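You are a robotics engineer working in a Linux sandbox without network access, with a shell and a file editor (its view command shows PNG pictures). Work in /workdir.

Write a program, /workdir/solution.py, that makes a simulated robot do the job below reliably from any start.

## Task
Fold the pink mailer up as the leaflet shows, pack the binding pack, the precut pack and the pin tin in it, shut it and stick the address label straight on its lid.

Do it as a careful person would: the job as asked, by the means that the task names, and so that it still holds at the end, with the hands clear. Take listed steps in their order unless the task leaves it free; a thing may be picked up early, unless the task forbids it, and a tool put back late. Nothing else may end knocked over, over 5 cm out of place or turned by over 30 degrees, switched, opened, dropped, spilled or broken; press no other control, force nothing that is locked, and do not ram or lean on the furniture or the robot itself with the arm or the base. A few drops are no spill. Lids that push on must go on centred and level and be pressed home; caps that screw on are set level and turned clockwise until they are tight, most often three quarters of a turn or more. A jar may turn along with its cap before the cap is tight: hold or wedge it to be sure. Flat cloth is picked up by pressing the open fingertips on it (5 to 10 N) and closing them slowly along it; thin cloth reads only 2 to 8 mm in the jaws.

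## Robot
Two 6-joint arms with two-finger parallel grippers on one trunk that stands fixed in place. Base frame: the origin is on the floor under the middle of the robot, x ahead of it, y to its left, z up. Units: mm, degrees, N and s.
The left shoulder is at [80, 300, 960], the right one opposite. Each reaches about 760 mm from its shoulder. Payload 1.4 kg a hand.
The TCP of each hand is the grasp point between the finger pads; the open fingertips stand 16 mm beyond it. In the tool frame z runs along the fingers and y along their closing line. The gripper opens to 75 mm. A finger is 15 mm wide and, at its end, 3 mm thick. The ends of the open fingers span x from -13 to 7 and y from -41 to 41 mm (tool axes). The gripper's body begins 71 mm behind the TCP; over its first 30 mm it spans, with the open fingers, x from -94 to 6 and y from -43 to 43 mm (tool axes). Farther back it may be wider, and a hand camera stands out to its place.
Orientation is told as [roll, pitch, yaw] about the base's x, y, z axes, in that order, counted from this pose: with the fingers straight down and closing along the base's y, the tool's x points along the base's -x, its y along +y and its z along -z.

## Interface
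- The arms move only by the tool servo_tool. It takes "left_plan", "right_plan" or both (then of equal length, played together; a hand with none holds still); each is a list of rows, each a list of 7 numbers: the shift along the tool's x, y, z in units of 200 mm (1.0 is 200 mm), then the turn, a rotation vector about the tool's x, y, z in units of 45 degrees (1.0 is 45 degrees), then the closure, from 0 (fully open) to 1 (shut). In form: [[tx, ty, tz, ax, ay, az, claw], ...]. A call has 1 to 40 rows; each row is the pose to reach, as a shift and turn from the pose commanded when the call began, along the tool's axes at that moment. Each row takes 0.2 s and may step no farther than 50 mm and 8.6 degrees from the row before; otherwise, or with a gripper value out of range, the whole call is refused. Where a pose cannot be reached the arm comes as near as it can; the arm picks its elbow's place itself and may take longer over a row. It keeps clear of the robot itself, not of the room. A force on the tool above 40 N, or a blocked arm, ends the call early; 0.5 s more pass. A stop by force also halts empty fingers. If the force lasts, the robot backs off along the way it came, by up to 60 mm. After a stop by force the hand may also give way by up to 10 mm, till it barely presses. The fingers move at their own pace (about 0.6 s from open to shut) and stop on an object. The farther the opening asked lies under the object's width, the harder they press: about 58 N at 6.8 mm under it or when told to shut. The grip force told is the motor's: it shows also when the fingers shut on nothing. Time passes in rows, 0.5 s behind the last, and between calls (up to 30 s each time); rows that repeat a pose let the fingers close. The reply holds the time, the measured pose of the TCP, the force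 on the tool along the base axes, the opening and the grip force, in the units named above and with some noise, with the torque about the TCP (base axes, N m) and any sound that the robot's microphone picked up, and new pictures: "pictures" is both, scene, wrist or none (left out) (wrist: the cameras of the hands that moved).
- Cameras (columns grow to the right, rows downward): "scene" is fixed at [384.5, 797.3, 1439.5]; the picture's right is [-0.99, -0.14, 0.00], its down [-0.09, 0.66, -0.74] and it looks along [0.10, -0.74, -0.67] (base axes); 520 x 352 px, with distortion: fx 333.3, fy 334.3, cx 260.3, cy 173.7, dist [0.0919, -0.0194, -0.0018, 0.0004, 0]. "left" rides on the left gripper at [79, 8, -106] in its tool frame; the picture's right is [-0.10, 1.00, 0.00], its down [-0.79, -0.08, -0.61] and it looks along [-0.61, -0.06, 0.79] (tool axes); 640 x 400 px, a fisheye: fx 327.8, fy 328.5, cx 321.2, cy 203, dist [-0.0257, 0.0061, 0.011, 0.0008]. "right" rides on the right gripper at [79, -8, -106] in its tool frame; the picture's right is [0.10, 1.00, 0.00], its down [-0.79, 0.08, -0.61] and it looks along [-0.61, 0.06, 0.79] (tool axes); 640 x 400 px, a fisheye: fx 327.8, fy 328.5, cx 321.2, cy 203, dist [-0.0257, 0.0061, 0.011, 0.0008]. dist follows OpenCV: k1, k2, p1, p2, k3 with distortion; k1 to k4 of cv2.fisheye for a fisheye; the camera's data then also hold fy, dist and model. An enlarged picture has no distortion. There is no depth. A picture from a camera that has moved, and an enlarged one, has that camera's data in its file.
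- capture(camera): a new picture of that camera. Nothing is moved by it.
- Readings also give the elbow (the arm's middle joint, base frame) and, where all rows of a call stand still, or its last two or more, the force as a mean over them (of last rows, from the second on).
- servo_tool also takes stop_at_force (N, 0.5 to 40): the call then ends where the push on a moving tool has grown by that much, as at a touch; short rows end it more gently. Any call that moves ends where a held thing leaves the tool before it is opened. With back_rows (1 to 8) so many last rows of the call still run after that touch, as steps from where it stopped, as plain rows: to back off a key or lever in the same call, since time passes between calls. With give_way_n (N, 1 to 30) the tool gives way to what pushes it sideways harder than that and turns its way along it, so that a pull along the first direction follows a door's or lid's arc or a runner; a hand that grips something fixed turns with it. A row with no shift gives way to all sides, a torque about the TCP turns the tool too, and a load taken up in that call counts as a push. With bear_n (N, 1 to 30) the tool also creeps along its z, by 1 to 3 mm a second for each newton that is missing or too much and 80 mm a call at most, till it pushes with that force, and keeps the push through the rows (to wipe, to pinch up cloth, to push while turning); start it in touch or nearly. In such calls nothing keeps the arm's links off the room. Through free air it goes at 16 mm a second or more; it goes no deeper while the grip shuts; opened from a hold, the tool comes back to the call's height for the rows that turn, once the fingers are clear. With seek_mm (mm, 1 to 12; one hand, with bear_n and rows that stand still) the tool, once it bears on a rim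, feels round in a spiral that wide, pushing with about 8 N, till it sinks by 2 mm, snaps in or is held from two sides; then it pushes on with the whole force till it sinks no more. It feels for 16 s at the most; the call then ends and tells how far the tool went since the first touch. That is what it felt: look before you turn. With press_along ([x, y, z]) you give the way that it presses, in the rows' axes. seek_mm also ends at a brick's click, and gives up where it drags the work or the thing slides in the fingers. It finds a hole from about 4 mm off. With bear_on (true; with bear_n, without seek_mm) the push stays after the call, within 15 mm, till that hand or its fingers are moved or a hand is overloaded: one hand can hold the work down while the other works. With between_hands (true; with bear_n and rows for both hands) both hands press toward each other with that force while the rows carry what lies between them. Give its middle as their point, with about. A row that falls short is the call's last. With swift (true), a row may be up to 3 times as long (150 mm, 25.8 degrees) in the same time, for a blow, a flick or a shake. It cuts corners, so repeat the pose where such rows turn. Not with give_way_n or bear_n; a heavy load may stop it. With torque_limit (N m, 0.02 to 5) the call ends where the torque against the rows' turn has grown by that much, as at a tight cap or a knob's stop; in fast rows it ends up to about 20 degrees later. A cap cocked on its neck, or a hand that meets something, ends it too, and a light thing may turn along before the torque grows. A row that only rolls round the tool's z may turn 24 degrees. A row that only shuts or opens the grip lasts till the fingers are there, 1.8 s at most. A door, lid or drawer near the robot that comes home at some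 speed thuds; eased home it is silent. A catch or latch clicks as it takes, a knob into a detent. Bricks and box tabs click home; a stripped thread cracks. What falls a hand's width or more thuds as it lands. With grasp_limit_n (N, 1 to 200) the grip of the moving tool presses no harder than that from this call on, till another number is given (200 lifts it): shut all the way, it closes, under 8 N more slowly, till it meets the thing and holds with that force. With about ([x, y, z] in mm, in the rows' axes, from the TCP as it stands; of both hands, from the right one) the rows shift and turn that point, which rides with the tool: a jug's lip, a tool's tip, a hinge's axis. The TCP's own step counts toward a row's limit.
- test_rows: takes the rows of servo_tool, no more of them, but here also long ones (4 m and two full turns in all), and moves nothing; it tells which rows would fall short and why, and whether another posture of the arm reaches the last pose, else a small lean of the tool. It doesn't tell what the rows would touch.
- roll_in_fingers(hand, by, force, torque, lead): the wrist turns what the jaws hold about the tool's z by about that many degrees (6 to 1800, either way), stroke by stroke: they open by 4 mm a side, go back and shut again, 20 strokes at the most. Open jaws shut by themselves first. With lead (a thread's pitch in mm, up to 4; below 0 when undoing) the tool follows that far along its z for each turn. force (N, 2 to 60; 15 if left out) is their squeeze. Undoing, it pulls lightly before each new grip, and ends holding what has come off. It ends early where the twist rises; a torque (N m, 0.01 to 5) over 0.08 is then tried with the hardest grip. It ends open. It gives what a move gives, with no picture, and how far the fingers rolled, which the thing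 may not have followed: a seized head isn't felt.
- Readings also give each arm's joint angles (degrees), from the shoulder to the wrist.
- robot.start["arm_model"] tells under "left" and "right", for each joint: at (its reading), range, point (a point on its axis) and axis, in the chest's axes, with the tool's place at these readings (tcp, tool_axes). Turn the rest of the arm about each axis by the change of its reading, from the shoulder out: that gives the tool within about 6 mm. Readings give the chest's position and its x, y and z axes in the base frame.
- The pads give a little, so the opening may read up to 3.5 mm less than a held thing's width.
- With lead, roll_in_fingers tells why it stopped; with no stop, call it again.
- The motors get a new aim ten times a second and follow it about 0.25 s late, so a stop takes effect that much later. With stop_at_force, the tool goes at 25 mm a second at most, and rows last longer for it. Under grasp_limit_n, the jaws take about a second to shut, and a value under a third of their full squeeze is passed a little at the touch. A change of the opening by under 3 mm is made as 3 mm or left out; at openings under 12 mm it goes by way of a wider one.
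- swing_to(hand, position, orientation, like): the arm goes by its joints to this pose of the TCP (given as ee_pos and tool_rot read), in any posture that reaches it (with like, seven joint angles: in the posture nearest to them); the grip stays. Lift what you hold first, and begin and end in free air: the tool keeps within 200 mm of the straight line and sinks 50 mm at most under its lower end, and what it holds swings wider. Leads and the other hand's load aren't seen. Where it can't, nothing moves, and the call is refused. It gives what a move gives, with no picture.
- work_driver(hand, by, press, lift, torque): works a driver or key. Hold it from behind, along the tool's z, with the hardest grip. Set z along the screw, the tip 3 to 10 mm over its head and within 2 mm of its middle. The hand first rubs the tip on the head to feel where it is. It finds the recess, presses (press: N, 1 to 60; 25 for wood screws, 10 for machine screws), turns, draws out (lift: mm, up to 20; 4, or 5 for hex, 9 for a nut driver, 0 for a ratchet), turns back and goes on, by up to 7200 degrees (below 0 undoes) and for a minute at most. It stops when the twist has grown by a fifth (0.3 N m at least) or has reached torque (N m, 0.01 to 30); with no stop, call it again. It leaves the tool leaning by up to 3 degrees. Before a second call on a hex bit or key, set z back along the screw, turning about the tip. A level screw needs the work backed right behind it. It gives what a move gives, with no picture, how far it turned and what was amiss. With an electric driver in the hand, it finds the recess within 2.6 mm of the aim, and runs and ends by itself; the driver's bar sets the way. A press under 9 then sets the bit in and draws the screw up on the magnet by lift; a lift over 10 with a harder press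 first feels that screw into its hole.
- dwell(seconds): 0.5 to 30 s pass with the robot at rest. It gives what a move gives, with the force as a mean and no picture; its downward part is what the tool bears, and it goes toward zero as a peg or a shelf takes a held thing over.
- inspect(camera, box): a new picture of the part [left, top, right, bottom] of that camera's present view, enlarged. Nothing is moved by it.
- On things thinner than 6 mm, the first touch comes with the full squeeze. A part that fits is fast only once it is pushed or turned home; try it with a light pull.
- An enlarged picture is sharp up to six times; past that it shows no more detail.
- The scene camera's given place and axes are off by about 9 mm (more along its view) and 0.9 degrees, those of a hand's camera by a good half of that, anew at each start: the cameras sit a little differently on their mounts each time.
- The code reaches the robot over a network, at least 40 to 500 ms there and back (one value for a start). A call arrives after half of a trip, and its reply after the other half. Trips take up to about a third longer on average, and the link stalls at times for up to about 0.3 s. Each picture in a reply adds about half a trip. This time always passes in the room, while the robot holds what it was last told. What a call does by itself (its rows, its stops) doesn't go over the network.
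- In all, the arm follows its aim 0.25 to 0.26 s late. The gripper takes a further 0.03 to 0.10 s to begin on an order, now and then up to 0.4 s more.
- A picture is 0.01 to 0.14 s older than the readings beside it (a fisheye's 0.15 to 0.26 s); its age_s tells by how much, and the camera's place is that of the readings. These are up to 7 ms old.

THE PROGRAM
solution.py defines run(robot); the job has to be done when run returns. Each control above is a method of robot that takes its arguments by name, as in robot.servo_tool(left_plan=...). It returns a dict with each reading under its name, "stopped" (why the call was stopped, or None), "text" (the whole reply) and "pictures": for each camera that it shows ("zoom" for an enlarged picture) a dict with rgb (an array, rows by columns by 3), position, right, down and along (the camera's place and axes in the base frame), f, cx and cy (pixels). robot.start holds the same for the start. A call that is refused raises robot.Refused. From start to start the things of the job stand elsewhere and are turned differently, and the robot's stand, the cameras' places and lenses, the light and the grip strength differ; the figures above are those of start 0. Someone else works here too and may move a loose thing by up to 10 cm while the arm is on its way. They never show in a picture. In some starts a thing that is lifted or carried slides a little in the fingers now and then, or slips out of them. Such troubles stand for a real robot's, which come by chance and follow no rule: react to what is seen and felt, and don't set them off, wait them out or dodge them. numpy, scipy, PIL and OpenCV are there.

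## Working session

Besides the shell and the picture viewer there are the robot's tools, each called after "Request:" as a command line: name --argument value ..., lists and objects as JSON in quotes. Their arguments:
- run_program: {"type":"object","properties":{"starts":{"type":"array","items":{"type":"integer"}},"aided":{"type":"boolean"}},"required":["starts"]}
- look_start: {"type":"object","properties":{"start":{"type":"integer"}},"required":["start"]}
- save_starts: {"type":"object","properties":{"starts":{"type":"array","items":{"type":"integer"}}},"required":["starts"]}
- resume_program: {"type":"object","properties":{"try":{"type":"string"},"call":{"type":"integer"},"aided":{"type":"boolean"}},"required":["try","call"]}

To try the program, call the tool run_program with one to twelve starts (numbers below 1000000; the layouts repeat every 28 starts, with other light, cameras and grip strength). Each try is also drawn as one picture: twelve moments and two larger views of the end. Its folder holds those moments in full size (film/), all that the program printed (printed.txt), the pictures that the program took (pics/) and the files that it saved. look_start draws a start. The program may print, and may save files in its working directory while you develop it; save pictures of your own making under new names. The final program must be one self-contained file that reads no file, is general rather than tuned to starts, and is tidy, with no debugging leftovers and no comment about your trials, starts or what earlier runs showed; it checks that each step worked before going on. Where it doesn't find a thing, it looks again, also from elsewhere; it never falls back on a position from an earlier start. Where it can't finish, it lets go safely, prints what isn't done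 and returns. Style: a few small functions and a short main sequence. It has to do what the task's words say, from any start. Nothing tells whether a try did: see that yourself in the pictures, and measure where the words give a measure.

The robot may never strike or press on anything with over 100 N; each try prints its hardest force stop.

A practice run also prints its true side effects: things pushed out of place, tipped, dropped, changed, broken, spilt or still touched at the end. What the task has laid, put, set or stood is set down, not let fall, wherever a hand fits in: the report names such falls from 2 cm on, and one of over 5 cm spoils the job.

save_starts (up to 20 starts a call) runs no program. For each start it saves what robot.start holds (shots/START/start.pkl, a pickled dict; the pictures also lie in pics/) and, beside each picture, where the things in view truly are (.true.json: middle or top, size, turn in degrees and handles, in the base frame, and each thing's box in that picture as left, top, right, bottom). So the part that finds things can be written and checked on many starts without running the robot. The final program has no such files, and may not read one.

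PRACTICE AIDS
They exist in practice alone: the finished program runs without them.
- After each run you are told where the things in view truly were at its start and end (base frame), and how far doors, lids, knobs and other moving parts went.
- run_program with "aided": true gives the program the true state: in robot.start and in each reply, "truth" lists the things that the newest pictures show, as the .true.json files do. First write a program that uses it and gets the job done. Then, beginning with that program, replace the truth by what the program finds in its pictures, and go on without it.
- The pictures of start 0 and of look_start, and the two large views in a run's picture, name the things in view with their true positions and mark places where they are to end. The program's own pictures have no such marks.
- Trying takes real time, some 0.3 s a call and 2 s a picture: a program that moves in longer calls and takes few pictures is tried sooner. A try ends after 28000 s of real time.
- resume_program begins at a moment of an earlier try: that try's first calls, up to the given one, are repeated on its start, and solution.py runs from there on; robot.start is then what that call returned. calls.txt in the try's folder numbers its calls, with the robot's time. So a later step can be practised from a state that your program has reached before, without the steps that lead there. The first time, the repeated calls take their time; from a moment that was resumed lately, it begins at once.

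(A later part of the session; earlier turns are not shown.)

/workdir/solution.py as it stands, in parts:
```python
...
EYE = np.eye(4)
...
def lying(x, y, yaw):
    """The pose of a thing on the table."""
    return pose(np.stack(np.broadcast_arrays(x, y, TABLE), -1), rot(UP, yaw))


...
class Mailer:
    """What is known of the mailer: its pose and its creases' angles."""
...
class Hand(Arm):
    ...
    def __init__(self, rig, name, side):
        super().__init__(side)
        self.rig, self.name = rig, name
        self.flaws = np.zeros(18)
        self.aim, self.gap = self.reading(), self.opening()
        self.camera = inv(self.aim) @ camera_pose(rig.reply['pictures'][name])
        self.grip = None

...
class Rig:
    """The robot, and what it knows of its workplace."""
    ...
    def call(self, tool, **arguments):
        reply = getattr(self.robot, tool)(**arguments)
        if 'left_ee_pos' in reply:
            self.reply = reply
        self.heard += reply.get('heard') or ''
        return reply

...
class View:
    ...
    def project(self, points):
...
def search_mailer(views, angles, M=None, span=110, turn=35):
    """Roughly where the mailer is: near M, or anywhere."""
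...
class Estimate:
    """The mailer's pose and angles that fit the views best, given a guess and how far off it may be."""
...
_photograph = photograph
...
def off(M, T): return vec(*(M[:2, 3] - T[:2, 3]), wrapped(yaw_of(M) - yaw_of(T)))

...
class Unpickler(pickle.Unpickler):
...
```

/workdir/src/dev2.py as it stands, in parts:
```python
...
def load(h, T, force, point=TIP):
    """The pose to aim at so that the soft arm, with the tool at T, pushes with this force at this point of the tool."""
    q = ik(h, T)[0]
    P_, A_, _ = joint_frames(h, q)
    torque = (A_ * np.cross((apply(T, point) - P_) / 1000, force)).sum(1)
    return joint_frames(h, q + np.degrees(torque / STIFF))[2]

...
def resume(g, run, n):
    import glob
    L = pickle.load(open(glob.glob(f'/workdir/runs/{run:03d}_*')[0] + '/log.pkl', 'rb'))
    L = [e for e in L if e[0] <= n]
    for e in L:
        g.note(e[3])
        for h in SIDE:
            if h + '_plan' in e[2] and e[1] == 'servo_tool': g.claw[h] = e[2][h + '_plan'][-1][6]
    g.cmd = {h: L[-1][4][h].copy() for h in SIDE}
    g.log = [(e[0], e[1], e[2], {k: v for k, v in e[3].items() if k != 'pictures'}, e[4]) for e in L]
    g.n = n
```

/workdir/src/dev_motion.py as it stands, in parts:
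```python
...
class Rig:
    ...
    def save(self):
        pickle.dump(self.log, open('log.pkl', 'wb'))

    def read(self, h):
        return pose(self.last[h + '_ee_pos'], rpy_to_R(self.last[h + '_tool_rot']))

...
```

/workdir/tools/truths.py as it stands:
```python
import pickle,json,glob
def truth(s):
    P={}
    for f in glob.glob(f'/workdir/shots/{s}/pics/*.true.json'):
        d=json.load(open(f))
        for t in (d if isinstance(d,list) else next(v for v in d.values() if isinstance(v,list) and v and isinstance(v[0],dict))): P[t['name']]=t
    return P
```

Request:
run_program --starts '[19,1,4,5,11,24]' --aided true

```text
start 19: the program ran to its end; ended at 348 s after 182 calls; force stops 0; side effects: none; picture: runs/058_start19/film.png
truly, at the start (base frame, mm): pink mailer middle [411.0, 90.0, 741.0], turned -89.0 degrees; binding pack middle [485.0, -311.0, 748.0], turned 176.0 degrees; pink mailer inside top [415.0, 90.0, 742.0], turned -89.0 degrees; precut pack middle [427.0, 412.0, 748.0], turned -58.0 degrees; pin tin middle [625.0, 305.0, 748.0], turned 48.0 degrees; address label middle [595.0, -123.0, 815.0], turned -109.0 degrees; pink mailer left front ear middle [321.0, 205.0, 741.0], turned to -0.0 degrees (shut 90.0, open 0.0); pink mailer right front ear middle [324.0, -28.0, 741.0], turned to -0.0 degrees (shut 90.0, open 0.0); pink mailer left outer wall middle [409.0, 214.0, 741.0], turned to -0.0 degrees (shut 90.0, open 0.0); pink mailer left wall top middle [409.0, 247.0, 741.0], turned to 0.0 degrees (shut 90.0, open 0.0); pink mailer right wall top middle [413.0, -68.0, 741.0], turned to 0.0 degrees (shut 90.0, open 0.0); pink mailer right inner wall middle [413.0, -101.0, 741.0], turned to 0.0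 degrees (shut 90.0, open 0.0); pink mailer front wall middle [321.0, 88.0, 741.0], turned to 0.0 degrees (shut 90.0, open 0.0); pink mailer right outer wall middle [412.0, -35.0, 741.0], turned to -0.0 degrees (shut 90.0, open 0.0); pink mailer left inner wall middle [408.0, 280.0, 741.0], turned to 0.0 degrees (shut 90.0, open 0.0); pink mailer left back ear middle [497.0, 208.0, 741.0], turned to 0.0 degrees (shut 90.0, open 0.0)
truly, at the end (base frame, mm): pink mailer middle [411.0, 90.0, 741.0], turned -89.0 degrees; binding pack middle [485.0, -311.0, 748.0], turned 176.0 degrees; pink mailer inside top [415.0, 90.0, 742.0], turned -89.0 degrees; precut pack middle [427.0, 412.0, 748.0], turned -58.0 degrees; pin tin middle [625.0, 305.0, 748.0], turned 48.0 degrees; address label middle [595.0, -123.0, 815.0], turned -109.0 degrees; pink mailer left inner wall middle [408.0, 280.0, 741.0], turned to 0.0 degrees (shut 90.0, open 0.0); pink mailer left front ear middle [321.0, 205.0, 741.0], turned to -0.0 degrees (shut 90.0, open 0.0); pink mailer left wall top middle [409.0, 247.0, 741.0], turned to 0.0 degrees (shut 90.0, open 0.0); cone pin middle [460.0, -525.0, 784.0], turned -90.0 degrees; pink mailer left outer wall middle [409.0, 214.0, 741.0], turned to -0.0 degrees (shut 90.0, open 0.0); cone pin middle [505.0, -525.0, 784.0], turned -90.0 degrees; pink mailer right inner wall middle [413.0, -101.0, 741.0], turned to 0.0 degrees (shut 90.0, open 0.0); thread guide middle [535.0, -428.0, 753.0], turned -180.0 degrees; pink mailer left back ear middle [497.0, 208.0, 741.0], turned to 0.0 degrees (shut 90.0, open 0.0); pink mailer front wall middle [321.0, 88.0, 741.0], turned to 0.0 degrees (shut 90.0, open 0.0)
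truly, parts that move: pink mailer left front ear turns from 90 (shut) to 0 (open) degrees: -0 at the start, -0 to -0 on the way, -0 at the end; pink mailer right front ear turns from 90 (shut) to 0 (open) degrees: -0 at the start, -0 to -0 on the way, -0 at the end; pink mailer left outer wall turns from 90 (shut) to 0 (open) degrees: -0 at the start, -0 to -0 on the way, -0 at the end; pink mailer left wall top turns from 90 (shut) to 0 (open) degrees: 0 at the start, 0 to 0 on the way, 0 at the end; pink mailer right wall top turns from 90 (shut) to 0 (open) degrees: 0 at the start, 0 to 0 on the way, 0 at the end; pink mailer right inner wall turns from 90 (shut) to 0 (open) degrees: 0 at the start, 0 to 0 on the way, 0 at the end; pink mailer front wall turns from 90 (shut) to 0 (open) degrees: 0 at the start, 0 to 0 on the way, 0 at the end; pink mailer right outer wall turns from 90 (shut) to 0 (open) degrees: -0 at the start, -0 to -0 on the way, -0 at the end

start 1: the program ran to its end; ended at 373 s after 184 calls; force stops 0; side effects: none; picture: runs/058_start1/film.png
truly, at the start (base frame, mm): pink mailer middle [480.0, 1.0, 741.0], turned 49.0 degrees; binding pack middle [279.0, -338.0, 748.0], turned 44.0 degrees; pink mailer inside top [477.0, 3.0, 742.0], turned 49.0 degrees; precut pack middle [478.0, 221.0, 748.0], turned -22.0 degrees; pin tin middle [502.0, 303.0, 748.0], turned -93.0 degrees; address label middle [484.0, -406.0, 815.0], turned -124.0 degrees; pink mailer lid middle [345.0, 116.0, 741.0], turned to 0.0 degrees (shut 90.0, open 0.0); pink mailer left inner wall middle [356.0, -144.0, 741.0], turned to 0.0 degrees (shut 90.0, open 0.0); pink mailer left wall top middle [378.0, -119.0, 741.0], turned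 to 0.0 degrees (shut 90.0, open 0.0); pink mailer left lid wing middle [274.0, 35.0, 741.0], turned to 0.0 degrees (shut 90.0, open 0.0); pink mailer tuck flap middle [281.0, 172.0, 741.0], turned to -0.0 degrees (shut 90.0, open 0.0); pink mailer back wall middle [412.0, 59.0, 741.0], turned to -0.0 degrees (shut 90.0, open 0.0); pink mailer left outer wall middle [399.0, -94.0, 741.0], turned to -0.0 degrees (shut 90.0, open 0.0); pink mailer left back ear middle [338.0, -31.0, 741.0], turned to 0.0 degrees (shut 90.0, open 0.0); pink mailer left front ear middle [471.0, -145.0, 741.0], turned to -0.0 degrees (shut 90.0, open 0.0); pink mailer right lid wing middle [415.0, 200.0, 741.0], turned to 0.0 degrees (shut 90.0, open 0.0)
truly, at the end (base frame, mm): pink mailer middle [480.0, 1.0, 741.0], turned 49.0 degrees; binding pack middle [279.0, -338.0, 748.0], turned 44.0 degrees; pink mailer inside top [477.0, 3.0, 742.0], turned 49.0 degrees; precut pack middle [478.0, 221.0, 748.0], turned -22.0 degrees; pin tin middle [502.0, 303.0, 748.0], turned -93.0 degrees; address label middle [484.0, -406.0, 815.0], turned -124.0 degrees; pink mailer left inner wall middle [356.0, -144.0, 741.0], turned to 0.0 degrees (shut 90.0, open 0.0); label feeder middle [516.0, -427.0, 777.0], turned -124.0 degrees; pink mailer left wall top middle [378.0, -119.0, 741.0], turned to 0.0 degrees (shut 90.0, open 0.0); pink mailer right lid wing middle [415.0, 200.0, 741.0], turned to 0.0 degrees (shut 90.0, open 0.0); pink mailer left front ear middle [471.0, -145.0, 741.0], turned to -0.0 degrees (shut 90.0, open 0.0); pink mailer tuck flap middle [281.0, 172.0, 741.0], turned to -0.0 degrees (shut 90.0, open 0.0); pink mailer left outer wall middle [399.0, -94.0, 741.0], turned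 to -0.0 degrees (shut 90.0, open 0.0); pink mailer lid middle [345.0, 116.0, 741.0], turned to 0.0 degrees (shut 90.0, open 0.0); thread guide middle [435.0, -578.0, 753.0], turned -180.0 degrees; pink mailer right back ear middle [490.0, 147.0, 741.0], turned to 0.0 degrees (shut 90.0, open 0.0)
truly, parts that move: pink mailer lid turns from 90 (shut) to 0 (open) degrees: 0 at the start, 0 to 0 on the way, 0 at the end; pink mailer left inner wall turns from 90 (shut) to 0 (open) degrees: 0 at the start, 0 to 0 on the way, 0 at the end; pink mailer left wall top turns from 90 (shut) to 0 (open) degrees: 0 at the start, 0 to 0 on the way, 0 at the end; pink mailer left lid wing turns from 90 (shut) to 0 (open) degrees: 0 at the start, 0 to 0 on the way, 0 at the end; pink mailer tuck flap turns from 90 (shut) to 0 (open) degrees: -0 at the start, -0 to -0 on the way, -0 at the end; pink mailer back wall turns from 90 (shut) to 0 (open) degrees: -0 at the start, -0 to -0 on the way, -0 at the end; pink mailer left outer wall turns from 90 (shut) to 0 (open) degrees: -0 at the start, -0 to -0 on the way, -0 at the end; pink mailer left back ear turns from 90 (shut) to 0 (open) degrees: 0 at the start, 0 to 0 on the way, 0 at the end

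start 4: the program ran to its end; ended at 8 s after 5 calls; force stops 0; side effects: none; picture: runs/058_start4/film.png
truly, at the start (base frame, mm): pink mailer middle [437.0, 52.0, 741.0], turned -52.0 degrees; binding pack middle [590.0, -334.0, 748.0], turned -160.0 degrees; pink mailer inside top [440.0, 54.0, 742.0], turned -52.0 degrees; precut pack middle [613.0, 144.0, 750.0], turned -99.0 degrees; pin tin middle [562.0, 261.0, 750.0], turned 102.0 degrees; address label middle [694.0, -376.0, 815.0], turned -89.0 degrees; pink mailer left front ear middle [295.0, 89.0, 741.0], turned to -0.0 degrees (shut 90.0, open 0.0); pink mailer left outer wall middle [360.0, 149.0, 741.0], turned to 0.0 degrees (shut 90.0, open 0.0); pink mailer left wall top middle [339.0, 175.0, 741.0], turned to -0.0 degrees (shut 90.0, open 0.0); pink mailer left inner wall middle [319.0, 201.0, 741.0], turned to -0.0 degrees (shut 90.0, open 0.0); pink mailer front wall middle [367.0, -4.0, 741.0], turned to 0.0 degrees (shut 90.0, open 0.0); pink mailer left back ear middle [433.0, 198.0, 741.0], turned to 0.0 degrees (shut 90.0, open 0.0); pink mailer right front ear middle [440.0, -95.0, 741.0], turned to -0.0 degrees (shut 90.0, open 0.0); pink mailer back wall middle [507.0, 107.0, 741.0], turned to -0.0 degrees (shut 90.0, open 0.0); pink mailer left lid wing middle [510.0, 248.0, 741.0], turned to 0.0 degrees (shut 90.0, open 0.0); pink mailer right outer wall middle [514.0, -46.0, 741.0], turned to -0.0 degrees (shut 90.0, open 0.0)
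truly, at the end (base frame, mm): pink mailer middle [437.0, 52.0, 741.0], turned -52.0 degrees; binding pack middle [590.0, -334.0, 748.0], turned -160.0 degrees; pink mailer inside top [440.0, 54.0, 742.0], turned -52.0 degrees; precut pack middle [613.0, 144.0, 750.0], turned -99.0 degrees; pin tin middle [562.0, 261.0, 750.0], turned 102.0 degrees; address label middle [694.0, -376.0, 815.0], turned -89.0 degrees; pink mailer left inner wall middle [319.0, 201.0, 741.0], turned to -0.0 degrees (shut 90.0, open 0.0); pink mailer left wall top middle [339.0, 175.0, 741.0], turned to -0.0 degrees (shut 90.0, open 0.0); pink mailer left back ear middle [433.0, 198.0, 741.0], turned to 0.0 degrees (shut 90.0, open 0.0); pink mailer left outer wall middle [360.0, 149.0, 741.0], turned to 0.0 degrees (shut 90.0, open 0.0); pink mailer left lid wing middle [510.0, 248.0, 741.0], turned to 0.0 degrees (shut 90.0, open 0.0); pink mailer left front ear middle [295.0, 89.0, 741.0], turned to -0.0 degrees (shut 90.0, open 0.0); pink mailer right front ear middle [440.0, -95.0, 741.0], turned to -0.0 degrees (shut 90.0, open 0.0); pink mailer back wall middle [507.0, 107.0, 741.0], turned to -0.0 degrees (shut 90.0, open 0.0); pink mailer lid middle [576.0, 162.0, 741.0], turned to -0.0 degrees (shut 90.0, open 0.0); pink mailer front wall middle [367.0, -4.0, 741.0], turned to 0.0 degrees (shut 90.0, open 0.0)
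truly, parts that move: pink mailer left front ear turns from 90 (shut) to 0 (open) degrees: -0 at the start, -0 to -0 on the way, -0 at the end; pink mailer left outer wall turns from 90 (shut) to 0 (open) degrees: 0 at the start, 0 to 0 on the way, 0 at the end; pink mailer left wall top turns from 90 (shut) to 0 (open) degrees: -0 at the start, -0 to -0 on the way, -0 at the end; pink mailer left inner wall turns from 90 (shut) to 0 (open) degrees: -0 at the start, -0 to -0 on the way, -0 at the end; pink mailer front wall turns from 90 (shut) to 0 (open) degrees: 0 at the start, 0 to 0 on the way, 0 at the end; pink mailer left back ear turns from 90 (shut) to 0 (open) degrees: 0 at the start, 0 to 0 on the way, 0 at the end; pink mailer right front ear turns from 90 (shut) to 0 (open) degrees: -0 at the start, -0 to -0 on the way, -0 at the end; pink mailer back wall turns from 90 (shut) to 0 (open) degrees: -0 at the start, -0 to -0 on the way, -0 at the end

start 5: the program ran to its end; ended at 322 s after 183 calls; force stops 0; side effects: none; picture: runs/058_start5/film.png
truly, at the start (base frame, mm): pink mailer middle [442.0, -127.0, 741.0], turned -95.0 degrees; binding pack middle [499.0, -459.0, 748.0], turned 156.0 degrees; pink mailer inside top [446.0, -128.0, 742.0], turned -95.0 degrees; precut pack middle [550.0, 180.0, 748.0], turned -150.0 degrees; pin tin middle [643.0, 91.0, 748.0], turned 71.0 degrees; address label middle [668.0, -369.0, 815.0], turned -89.0 degrees; pink mailer right front ear middle [344.0, -235.0, 741.0], turned to -0.0 degrees (shut 90.0, open 0.0); pink mailer right inner wall middle [425.0, -317.0, 741.0], turned to 0.0 degrees (shut 90.0, open 0.0); pink mailer right wall top middle [428.0, -284.0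, 741.0], turned to 0.0 degrees (shut 90.0, open 0.0); pink mailer right outer wall middle [431.0, -251.0, 741.0], turned to -0.0 degrees (shut 90.0, open 0.0); pink mailer front wall middle [353.0, -119.0, 741.0], turned to 0.0 degrees (shut 90.0, open 0.0); pink mailer right back ear middle [519.0, -252.0, 741.0], turned to 0.0 degrees (shut 90.0, open 0.0); pink mailer back wall middle [531.0, -135.0, 741.0], turned to -0.0 degrees (shut 90.0, open 0.0); pink mailer right lid wing middle [611.0, -252.0, 741.0], turned to 0.0 degrees (shut 90.0, open 0.0); pink mailer left front ear middle [365.0, -3.0, 741.0], turned to -0.0 degrees (shut 90.0, open 0.0); pink mailer left outer wall middle [454.0, -3.0, 741.0], turned to -0.0 degrees (shut 90.0, open 0.0)
truly, at the end (base frame, mm): pink mailer middle [442.0, -127.0, 741.0], turned -95.0 degrees; binding pack middle [499.0, -459.0, 748.0], turned 156.0 degrees; pink mailer inside top [446.0, -128.0, 742.0], turned -95.0 degrees; precut pack middle [550.0, 180.0, 748.0], turned -150.0 degrees; pin tin middle [643.0, 91.0, 748.0], turned 71.0 degrees; address label middle [668.0, -369.0, 815.0], turned -89.0 degrees; pink mailer right front ear middle [344.0, -235.0, 741.0], turned to -0.0 degrees (shut 90.0, open 0.0); pink mailer right inner wall middle [425.0, -317.0, 741.0], turned to 0.0 degrees (shut 90.0, open 0.0); pink mailer right wall top middle [428.0, -284.0, 741.0], turned to 0.0 degrees (shut 90.0, open 0.0); pink mailer right outer wall middle [431.0, -251.0, 741.0], turned to -0.0 degrees (shut 90.0, open 0.0); pink mailer front wall middle [353.0, -119.0, 741.0], turned to 0.0 degrees (shut 90.0, open 0.0); pink mailer right back ear middle [519.0, -252.0, 741.0], turned to 0.0 degrees (shut 90.0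, open 0.0); pink mailer back wall middle [531.0, -135.0, 741.0], turned to -0.0 degrees (shut 90.0, open 0.0); pink mailer right lid wing middle [611.0, -252.0, 741.0], turned to 0.0 degrees (shut 90.0, open 0.0); pink mailer left front ear middle [365.0, -3.0, 741.0], turned to -0.0 degrees (shut 90.0, open 0.0); pink mailer left inner wall middle [460.0, 63.0, 741.0], turned to 0.0 degrees (shut 90.0, open 0.0)
truly, parts that move: pink mailer right front ear turns from 90 (shut) to 0 (open) degrees: -0 at the start, -0 to -0 on the way, -0 at the end; pink mailer right inner wall turns from 90 (shut) to 0 (open) degrees: 0 at the start, 0 to 0 on the way, 0 at the end; pink mailer right wall top turns from 90 (shut) to 0 (open) degrees: 0 at the start, 0 to 0 on the way, 0 at the end; pink mailer right outer wall turns from 90 (shut) to 0 (open) degrees: -0 at the start, -0 to -0 on the way, -0 at the end; pink mailer front wall turns from 90 (shut) to 0 (open) degrees: 0 at the start, 0 to 0 on the way, 0 at the end; pink mailer right back ear turns from 90 (shut) to 0 (open) degrees: 0 at the start, 0 to 0 on the way, 0 at the end; pink mailer back wall turns from 90 (shut) to 0 (open) degrees: -0 at the start, -0 to -0 on the way, -0 at the end; pink mailer right lid wing turns from 90 (shut) to 0 (open) degrees: 0 at the start, 0 to 0 on the way, 0 at the end

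start 11: the program ran to its end; ended at 332 s after 182 calls; force stops 0; side effects: none; picture: runs/058_start11/film.png
truly, at the start (base frame, mm): pink mailer middle [426.0, 197.0, 741.0], turned -119.0 degrees; binding pack middle [483.0, -181.0, 748.0], turned -104.0 degrees; pink mailer inside top [430.0, 195.0, 742.0], turned -119.0 degrees; precut pack middle [360.0, 398.0, 748.0], turned 22.0 degrees; pin tin middle [560.0, 390.0, 749.0], turned -129.0 degrees; address label middle [600.0, -227.0, 815.0], turned -83.0 degrees; pink mailer right inner wall middle [335.0, 29.0, 741.0], turned to 0.0 degrees (shut 90.0, open 0.0); pink mailer right wall top middle [351.0, 58.0, 741.0], turned to 0.0 degrees (shut 90.0, open 0.0); pink mailer right outer wall middle [367.0, 87.0, 741.0], turned to -0.0 degrees (shut 90.0, open 0.0); pink mailer right front ear middle [293.0, 136.0, 741.0], turned to -0.0 degrees (shut 90.0, open 0.0); pink mailer right back ear middle [447.0, 52.0, 741.0], turned to 0.0 degrees (shut 90.0, open 0.0); pink mailer front wall middle [348.0, 239.0, 741.0], turned to -0.0 degrees (shut 90.0, open 0.0); pink mailer left front ear middle [405.0, 341.0, 741.0], turned to -0.0 degrees (shut 90.0, open 0.0); pink mailer right lid wing middle [532.0, 15.0, 741.0], turned to 0.0 degrees (shut 90.0, open 0.0); pink mailer left outer wall middle [486.0, 306.0, 741.0], turned to -0.0 degrees (shut 90.0, open 0.0); pink mailer back wall middle [505.0, 153.0, 741.0], turned to -0.0 degrees (shut 90.0, open 0.0)
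truly, at the end (base frame, mm): pink mailer middle [426.0, 197.0, 741.0], turned -119.0 degrees; binding pack middle [483.0, -181.0, 748.0], turned -104.0 degrees; pink mailer inside top [430.0, 195.0, 742.0], turned -119.0 degrees; precut pack middle [360.0, 398.0, 748.0], turned 22.0 degrees; pin tin middle [560.0, 390.0, 749.0], turned -129.0 degrees; address label middle [600.0, -227.0, 815.0], turned -83.0 degrees; cone pin middle [460.0, -525.0, 784.0], turned -90.0 degrees; pink mailer front wall middle [348.0, 239.0, 741.0], turned to -0.0 degrees (shut 90.0, open 0.0); pink mailer left front ear middle [405.0, 341.0, 741.0], turned to -0.0 degrees (shut 90.0, open 0.0); cone pin middle [505.0, -525.0, 784.0], turned -90.0 degrees; pink mailer left outer wall middle [486.0, 306.0, 741.0], turned to -0.0 degrees (shut 90.0, open 0.0); thread guide middle [535.0, -428.0, 753.0], turned -180.0 degrees; pink mailer left wall top middle [502.0, 335.0, 741.0], turned to -0.0 degrees (shut 90.0, open 0.0); pink mailer right front ear middle [293.0, 136.0, 741.0], turned to -0.0 degrees (shut 90.0, open 0.0); pink mailer left inner wall middle [518.0, 364.0, 741.0], turned to -0.0 degrees (shut 90.0, open 0.0); cone pin middle [550.0, -525.0, 784.0], turned -90.0 degrees
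truly, parts that move: pink mailer right inner wall turns from 90 (shut) to 0 (open) degrees: 0 at the start, 0 to 0 on the way, 0 at the end; pink mailer right wall top turns from 90 (shut) to 0 (open) degrees: 0 at the start, 0 to 0 on the way, 0 at the end; pink mailer right outer wall turns from 90 (shut) to 0 (open) degrees: -0 at the start, -0 to -0 on the way, -0 at the end; pink mailer right front ear turns from 90 (shut) to 0 (open) degrees: -0 at the start, -0 to -0 on the way, -0 at the end; pink mailer right back ear turns from 90 (shut) to 0 (open) degrees: 0 at the start, 0 to 0 on the way, 0 at the end; pink mailer front wall turns from 90 (shut) to 0 (open) degrees: -0 at the start, -0 to -0 on the way, -0 at the end; pink mailer left front ear turns from 90 (shut) to 0 (open) degrees: -0 at the start, -0 to -0 on the way, -0 at the end; pink mailer right lid wing turns from 90 (shut) to 0 (open) degrees: 0 at the start, 0 to 0 on the way, 0 at the end

start 24: the program ran to its end; ended at 8 s after 5 calls; force stops 0; side effects: none; picture: runs/058_start24/film.png
truly, at the start (base frame, mm): pink mailer middle [418.0, -95.0, 741.0], turned -96.0 degrees; binding pack middle [470.0, -377.0, 748.0], turned 119.0 degrees; pink mailer inside top [422.0, -96.0, 742.0], turned -96.0 degrees; precut pack middle [350.0, 247.0, 748.0], turned -153.0 degrees; pin tin middle [545.0, 120.0, 748.0], turned 16.0 degrees; address label middle [575.0, -387.0, 815.0], turned -123.0 degrees; cone pin middle [410.0, -675.0, 784.0], turned -90.0 degrees; pink mailer left front ear middle [342.0, 30.0, 741.0], turned to -0.0 degrees (shut 90.0, open 0.0); cone pin middle [455.0, -675.0, 784.0], turned -90.0 degrees; pink mailer front wall middle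 [329.0, -87.0, 741.0], turned to 0.0 degrees (shut 90.0, open 0.0); pink mailer left outer wall middle [430.0, 29.0, 741.0], turned to -0.0 degrees (shut 90.0, open 0.0); pink mailer left wall top middle [433.0, 62.0, 741.0], turned to 0.0 degrees (shut 90.0, open 0.0); thread guide middle [485.0, -578.0, 753.0], turned -180.0 degrees; pink mailer left inner wall middle [436.0, 94.0, 741.0], turned to 0.0 degrees (shut 90.0, open 0.0); cone pin middle [500.0, -675.0, 784.0], turned -90.0 degrees; square mast middle [550.0, -675.0, 834.0], turned -90.0 degrees
truly, at the end (base frame, mm): pink mailer middle [418.0, -95.0, 741.0], turned -96.0 degrees; binding pack middle [470.0, -377.0, 748.0], turned 119.0 degrees; pink mailer inside top [422.0, -96.0, 742.0], turned -96.0 degrees; precut pack middle [350.0, 247.0, 748.0], turned -153.0 degrees; pin tin middle [545.0, 120.0, 748.0], turned 16.0 degrees; address label middle [575.0, -387.0, 815.0], turned -123.0 degrees; pink mailer right inner wall middle [399.0, -285.0, 741.0], turned to 0.0 degrees (shut 90.0, open 0.0); pink mailer right wall top middle [403.0, -252.0, 741.0], turned to 0.0 degrees (shut 90.0, open 0.0); pink mailer right front ear middle [319.0, -203.0, 741.0], turned to -0.0 degrees (shut 90.0, open 0.0); pink mailer right outer wall middle [406.0, -219.0, 741.0], turned to -0.0 degrees (shut 90.0, open 0.0); pink mailer right back ear middle [494.0, -220.0, 741.0], turned to 0.0 degrees (shut 90.0, open 0.0); pink mailer front wall middle [329.0, -87.0, 741.0], turned to 0.0 degrees (shut 90.0, open 0.0); pink mailer left inner wall middle [436.0, 94.0, 741.0], turned to 0.0 degrees (shut 90.0, open 0.0); label feeder middle [606.0, -408.0, 777.0], turned -123.0 degrees; pink mailer left wall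 top middle [433.0, 62.0, 741.0], turned to 0.0 degrees (shut 90.0, open 0.0); pink mailer left front ear middle [342.0, 30.0, 741.0], turned to -0.0 degrees (shut 90.0, open 0.0)
truly, parts that move: pink mailer left front ear turns from 90 (shut) to 0 (open) degrees: -0 at the start, -0 to -0 on the way, -0 at the end; pink mailer front wall turns from 90 (shut) to 0 (open) degrees: 0 at the start, 0 to 0 on the way, 0 at the end; pink mailer left outer wall turns from 90 (shut) to 0 (open) degrees: -0 at the start, -0 to -0 on the way, -0 at the end; pink mailer left wall top turns from 90 (shut) to 0 (open) degrees: 0 at the start, 0 to 0 on the way, 0 at the end; pink mailer left inner wall turns from 90 (shut) to 0 (open) degrees: 0 at the start, 0 to 0 on the way, 0 at the end; pink mailer right inner wall turns from 90 (shut) to 0 (open) degrees: 0 at the start, 0 to 0 on the way, 0 at the end; pink mailer right wall top turns from 90 (shut) to 0 (open) degrees: 0 at the start, 0 to 0 on the way, 0 at the end; pink mailer right front ear turns from 90 (shut) to 0 (open) degrees: -0 at the start, -0 to -0 on the way, -0 at the end
```

```bash
cd /workdir; for d in runs/058_*; do echo $d $(stat -c %y $d/solution.py | cut -c12-19) $(stat -c %y $d/out.txt | cut -c12-19); cat $d/out.txt; done
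```

```text
runs/058_start1 02:42:26 02:47:34
found [ -0.2 -16.   -0.1]
cal 13 [-1.4  0.5  0.5] 
 [-0.6 -0.6  1.2 -0.3 -1.6 -1.7 -1.6 -0.7  3.9 -0.2  0.1  0.5  0.  -0.2 -0.7 -0.7 -0.1  0. ] 
 [ 0.4  0.9 -0.5  0.5  1.2 -1.   0.6  3.3 -1.4 -0.4  0.1 -0.1 -0.5 -0.  -0.1 -0.1  0.3 -0. ] [ 3.3  3.  28.9 -0.6 -0.7 -0.2]
cal 42 [ 0.1 -0.   0.5] 
 [-0.7 -0.   0.5 -0.2 -1.7 -1.9 -1.6 -0.5  3.  -0.2  0.1  0.5 -0.2 -0.4 -0.6 -0.5 -0.1  0. ] 
 [ 0.2  0.6 -0.6  0.8  1.  -1.2  0.7  2.5  0.8 -0.4  0.1 -0.1 -0.4  0.1  0.1 -0.   0.1 -0. ] [ 2.5  2.8 30.  -0.6 -0.7 -0.2]
   [184] *** {'left hand out of reach, approached as far as the arm can': 'row 9 (row 9: joint 4 at its end (1 is at the shoulder); short by 12.0 mm and 0.0 degrees)'}
== FAILED in cal at call 184: Failed('the left hand fell short of its way') ['cal_test:975', 'look_from:865', 'travel:425', 'move:385', 'move:466', 'play:491']
runs/058_start11 02:42:26 02:47:09
found [10.7  9.9  0.6]
cal 13 [-7.6  1.5  0.9] 
 [-1.1 -0.9  1.3  1.4 -1.8 -0.2 -2.1 -0.4 -1.1 -0.6  0.2  0.5 -0.1 -0.2 -0.5 -0.5  0.2  0. ] 
 [ 0.6 -0.   0.9  0.5  0.9  1.4  1.8  2.6  0.3 -0.5  0.1 -0.1 -0.5  0.5  0.  -0.1 -0.2 -0. ] [ 6.8  3.5 23.5  0.1  0.5 -0.5]
cal 41 [-6.2  1.5  0.8] 
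 [-1.2 -0.5  0.8  1.5 -1.9 -0.4 -2.4 -0.4 -1.9 -0.6  0.3  0.6 -0.1 -0.2 -0.4 -0.4  0.1  0. ] 
 [ 0.5  0.3  0.6  0.4  0.8  1.4  1.6  3.4 -0.7 -0.5  0.1 -0.1 -0.6 -0.  -0.1 -0.1  0.  -0. ] [ 8.4  9.  26.7  0.3  0.4 -0.3]
   [182] *** {'left hand out of reach, approached as far as the arm can': 'row 10 (row 10: joint 4 at its end (1 is at the shoulder); short by 5.0 mm and 0.0 degrees)'}
== FAILED in cal at call 182: Failed('the left hand fell short of its way') ['cal_test:975', 'look_from:865', 'travel:425', 'move:385', 'move:466', 'play:491']
runs/058_start19 02:42:22 02:47:09
found [-17.7  -0.1  -1.5]
cal 13 [12.3 -1.8  0.2] 
 [-0.7 -0.1  0.6 -2.9 -0.9  0.7  3.1  2.4  3.5 -1.   0.8  0.1 -0.6 -0.6 -0.6 -0.4 -0.2 -0. ] 
 [ 0.5 -0.8  1.1 -3.8  1.7  0.2 -2.   0.   3.4 -0.4  0.4  0.6  0.6 -0.3 -0.7 -0.5  0.1  0. ] [-8.9  2.  -4.4  0.6 -1.2 -1.2]
cal 42 [12.   1.4  0.3] 
 [-1.3 -0.1  0.7 -2.9 -1.3  0.3  3.1  2.5  2.4 -1.1  0.9  0.2 -0.6 -0.6 -0.6 -0.5  0.2 -0. ] 
 [ 0.9 -0.4  0.4 -3.6  1.7  0.4 -1.7  0.4  2.6 -0.2  0.4  0.6 -0.  -0.2 -0.6 -0.6 -0.1 -0. ] [-9.3  4.6 -6.6  0.6 -1.3 -1.2]
   [182] *** {'left hand out of reach, approached as far as the arm can': 'row 8 (row 8: joint 4 at its end (1 is at the shoulder); short by 6.0 mm and 0.0 degrees)'}
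== FAILED in cal at call 182: Failed('the left hand fell short of its way') ['cal_test:975', 'look_from:865', 'travel:425', 'move:385', 'move:466', 'play:491']
runs/058_start24 02:42:53 02:43:00
== FAILED in cal at call 5: Failed('the left hand cannot reach its work') ['cal_test:970', 'find_blank:853', '<genexpr>:853', 'look_from:865', 'travel:425', 'move:385', 'move:463', 'motor_pose:381']
runs/058_start4 02:42:49 02:42:56
== FAILED in cal at call 5: Failed('the left hand cannot reach its work') ['cal_test:970', 'find_blank:853', '<genexpr>:853', 'look_from:865', 'travel:425', 'move:385', 'move:463', 'motor_pose:381']
runs/058_start5 02:42:27 02:47:02
found [30.5 12.4 -0.2]
cal 13 [12.8 -5.8 -0.9] 
 [ 0.6  0.2  1.1 -5.3 -0.2  4.7  0.6  6.9  9.1  0.3  0.4  0.  -0.5 -1.4 -1.5 -0.9 -0.2  0. ] 
 [-1.  -0.4  0.3 -2.2  0.5  0.1 -1.5 -2.  -0.9 -0.  -0.7 -0.3 -0.4  0.  -0.1 -0.2 -0.6 -0.1] [-7.6  0.2 30.5 -0.7 -0.2  1.3]
cal 42 [11.8 -4.8 -0.9] 
 [ 0.5 -0.1  1.2 -5.1 -0.3  4.5  0.8  5.1  9.6  0.2  0.5  0.  -0.4 -1.1 -1.3 -0.9 -0.4 -0. ] 
 [-0.9 -0.3  0.5 -2.5  0.4  0.2 -1.3 -1.4 -2.1  0.  -0.7 -0.3 -0.5 -0.2 -0.3 -0.3  0.  -0.1] [-10.   -0.3  31.8  -0.7  -0.1   1.3]
   [183] *** {'left hand out of reach, approached as far as the arm can': 'row 7 (row 7: joint 4 at its end (1 is at the shoulder); short by 7.0 mm and 0.0 degrees)'}
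== FAILED in cal at call 183: Failed('the left hand fell short of its way') ['cal_test:975', 'look_from:865', 'travel:425', 'move:385', 'move:466', 'play:491']
```

```bash
cd /workdir && cat > tools/off.py <<'E'
# offline helpers: rebuild rigs / views from a run folder
import sys; sys.path.insert(0,'/workdir')
import solution as S
from solution import *
from PIL import Image
exec(open('/workdir/tools/truths.py').read())
np.set_printoptions(precision=2,suppress=True,linewidth=200)
def rdir(run,start): return f'/workdir/runs/{run:03d}_start{start}'
def pic(d,n):
    f=glob.glob(f'{d}/pics/{n:03d}_*.png')[0]
    p=json.load(open(f[:-4]+'.json')); p['rgb']=np.array(Image.open(f).convert('RGB'))
    return p
def fresh_rig(start):
    class R: pass
    R.start=pickle.load(open(f'/workdir/shots/{start}/start.pkl','rb'))
    return Rig(R)
def state(run,start,n):
    u=Unpickler(open(f'{rdir(run,start)}/state{n}.pkl','rb')); u.robot=None
    return u.load()
def shots(run,start,rig,lo=0,hi=1e9):
    d=rdir(run,start); log=pickle.load(open(d+'/log.pkl','rb'))[0]
    for n,tool,kw,r,aims in log:
        if 'left_ee_pos' in r: rig.reply=r
        if tool in('capture','inspect') and lo<=n<=hi:
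            yield n,kw['camera'],S._photograph(rig,kw['camera'],{'pictures':{'p':pic(d,n)}}),r
def overlay(v,edges=None,scale=1):
    im=v.rgb.copy(); im[v.open<.5]=im[v.open<.5]*.6+(0,0,70)
    im=cv2.resize(im,None,fx=scale,fy=scale)
    if edges is not None and len(edges.index):
        for p,f,o in zip(v.project(edges.points),edges.found,edges.outer):
            cv2.circle(im,np.int32((p+.5)*scale).tolist(),1,((0,255,0) if o else (0,255,255)) if f else ((255,0,0) if o else (255,160,0)),-1)
    return im[::-1,::-1].copy() if v.fisheye else im
def sheet(ims,cols,scale=1,name='a'):
    ims=[cv2.resize(i,None,fx=scale,fy=scale,interpolation=cv2.INTER_AREA) for i in ims]
    h=max(i.shape[0] for i in ims);w=max(i.shape[1] for i in ims)
    M=np.zeros((h*((len(ims)+cols-1)//cols),w*min(cols,len(ims)),3),np.uint8)
    for k,i in enumerate(ims): M[k//cols*h:k//cols*h+i.shape[0],k%cols*w:k%cols*w+i.shape[1]]=i
    Image.fromarray(M).save(f'/workdir/view/{name}.png')
def tagged(im,t):
    cv2.putText(im,str(t),(3,16),0,.55,(255,255,0),2); return im
E
cat > /tmp/t3.py <<'E'
exec(open('/workdir/tools/off.py').read())
ims=[]
for s in (4,24):
    rig=fresh_rig(s)
    for n,c,v,r in shots(58,s,rig):
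        flat=Mailer(EYE).angles
        e=Estimate([v],search_mailer([v],flat),flat,np.repeat([15,3],3),{},20); print(s,n,e.seen,e.agreement); ims.append(overlay(v,e.edges[0]))
rig=fresh_rig(19); m=truth(19)['pink mailer']; M=lying(*m['centre'][:2],m['yaw'])
for n,c,v,r in list(shots(58,19,rig,0,50))[2:12:3]:
    e=Estimate([v],search_mailer([v],flat,M,45,8),flat,np.repeat([25,5],3),{},20); print(n,c,e.seen,e.agreement); ims.append(overlay(v,e.edges[0]))
sheet(ims,3,0.8)
E
python3 /tmp/t3.py
```

```text
Traceback (most recent call last):
  File "/tmp/t3.py", line 5, in <module>
    for n,c,v,r in shots(58,s,rig):
                   ~~~~~^^^^^^^^^^
  File "<string>", line 25, in shots
  File "<string>", line 10, in pic
IndexError: list index out of range
```

View /workdir/view/a.png

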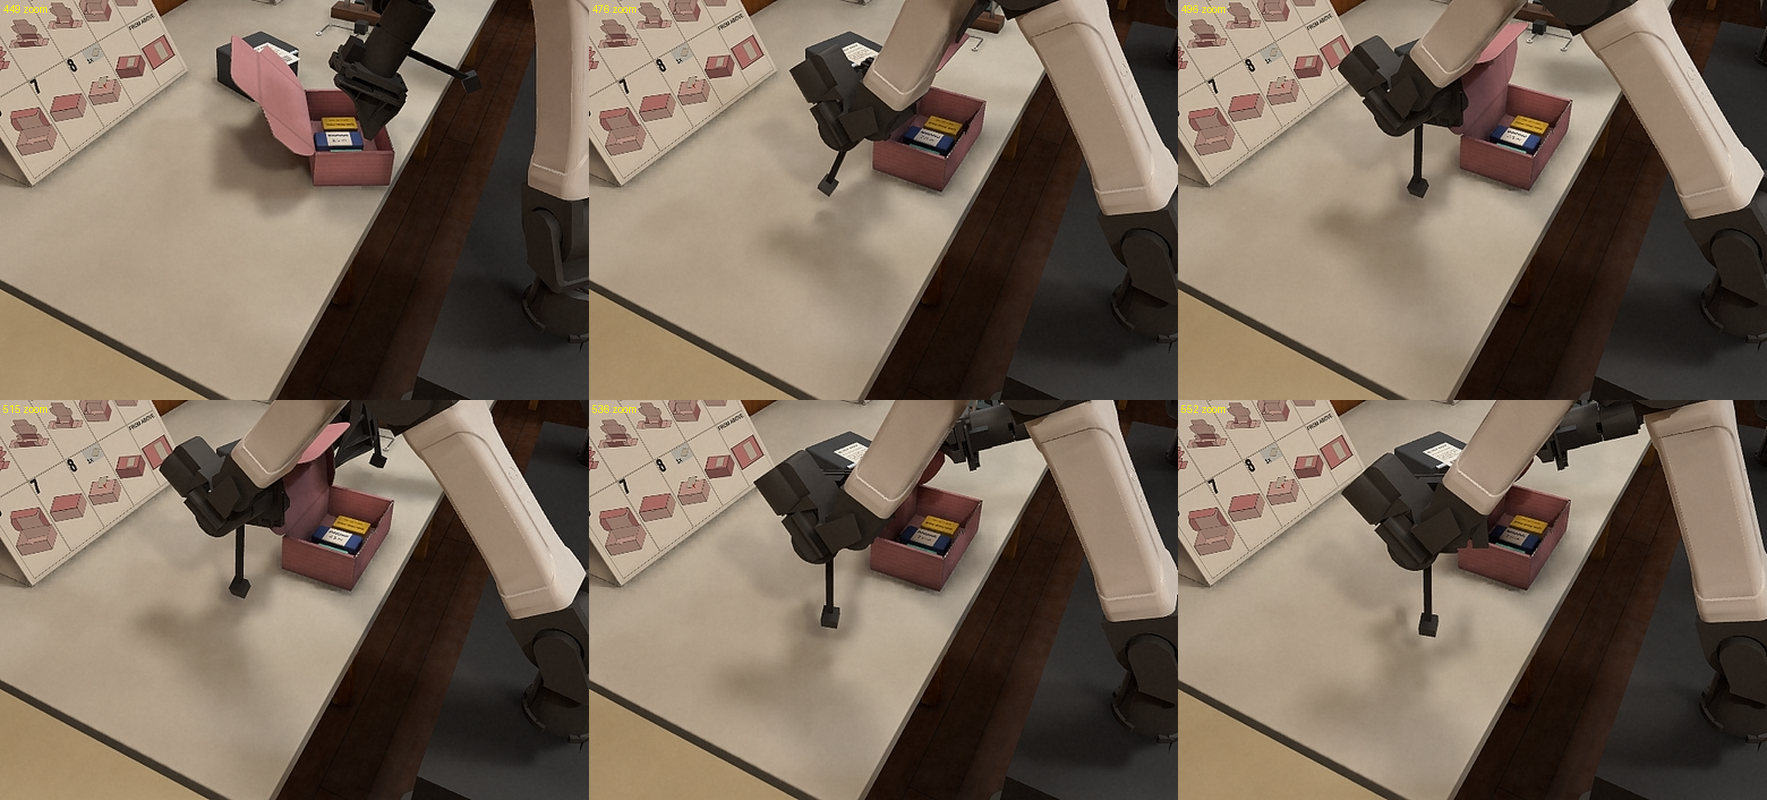

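```bash
cd /workdir && ls runs/058_start4/pics runs/058_start19/pics | grep png | tr '\n' ' '; echo; grep -n capture runs/058_start19/calls.txt | head -5; cat runs/058_start4/calls.txt
```

```text
000_left.png 000_right.png 000_scene.png 006_scene.png 007_zoom.png 012_left.png 017_left.png 022_left.png 029_left.png 034_left.png 041_left.png 049_right.png 054_right.png 059_right.png 066_right.png 071_right.png 076_right.png 080_zoom.png 081_zoom.png 085_left.png 090_left.png 094_left.png 099_left.png 103_left.png 108_left.png 112_left.png 117_left.png 122_left.png 126_left.png 131_left.png 135_left.png 140_left.png 144_left.png 151_right.png 155_right.png 160_right.png 164_right.png 168_right.png 173_right.png 177_right.png 181_right.png 186_right.png 190_right.png 194_right.png 199_right.png 203_right.png 208_right.png 211_zoom.png 212_scene.png 000_left.png 000_right.png 000_scene.png 006_scene.png 
5:5 7.0 s capture
10:10 12.7 s capture
14:14 22.0 s capture
18:18 27.6 s capture
23:23 45.0 s capture
1 2.8 s servo_tool
2 3.7 s swing_to
3 6.4 s servo_tool
4 7.4 s swing_to
5 7.5 s capture
```

```bash
cd /workdir && python3 - <<'E'
s=open('tools/off.py').read()
s=s.replace("""    f=glob.glob(f'{d}/pics/{n:03d}_*.png')[0]
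""","""    log=pickle.load(open(d+'/log.pkl','rb'))[0]; ns=[e[0] for e in log if e[1] in('capture','inspect')]
    fs=sorted(glob.glob(f'{d}/pics/*.png'),key=lambda f:int(os.path.basename(f).split('_')[0]))
    f=fs[ns.index(n)-len(ns)]
""")
open('tools/off.py','w').write(s)
E
python3 /tmp/t3.py
```

```text
4 5 32 0.14678899082501473
24 5 51 0.25123152709235846
10 left 205 0.9624413145494721
23 left 202 0.8145161290289737
38 right 174 0.9720670391007148
```

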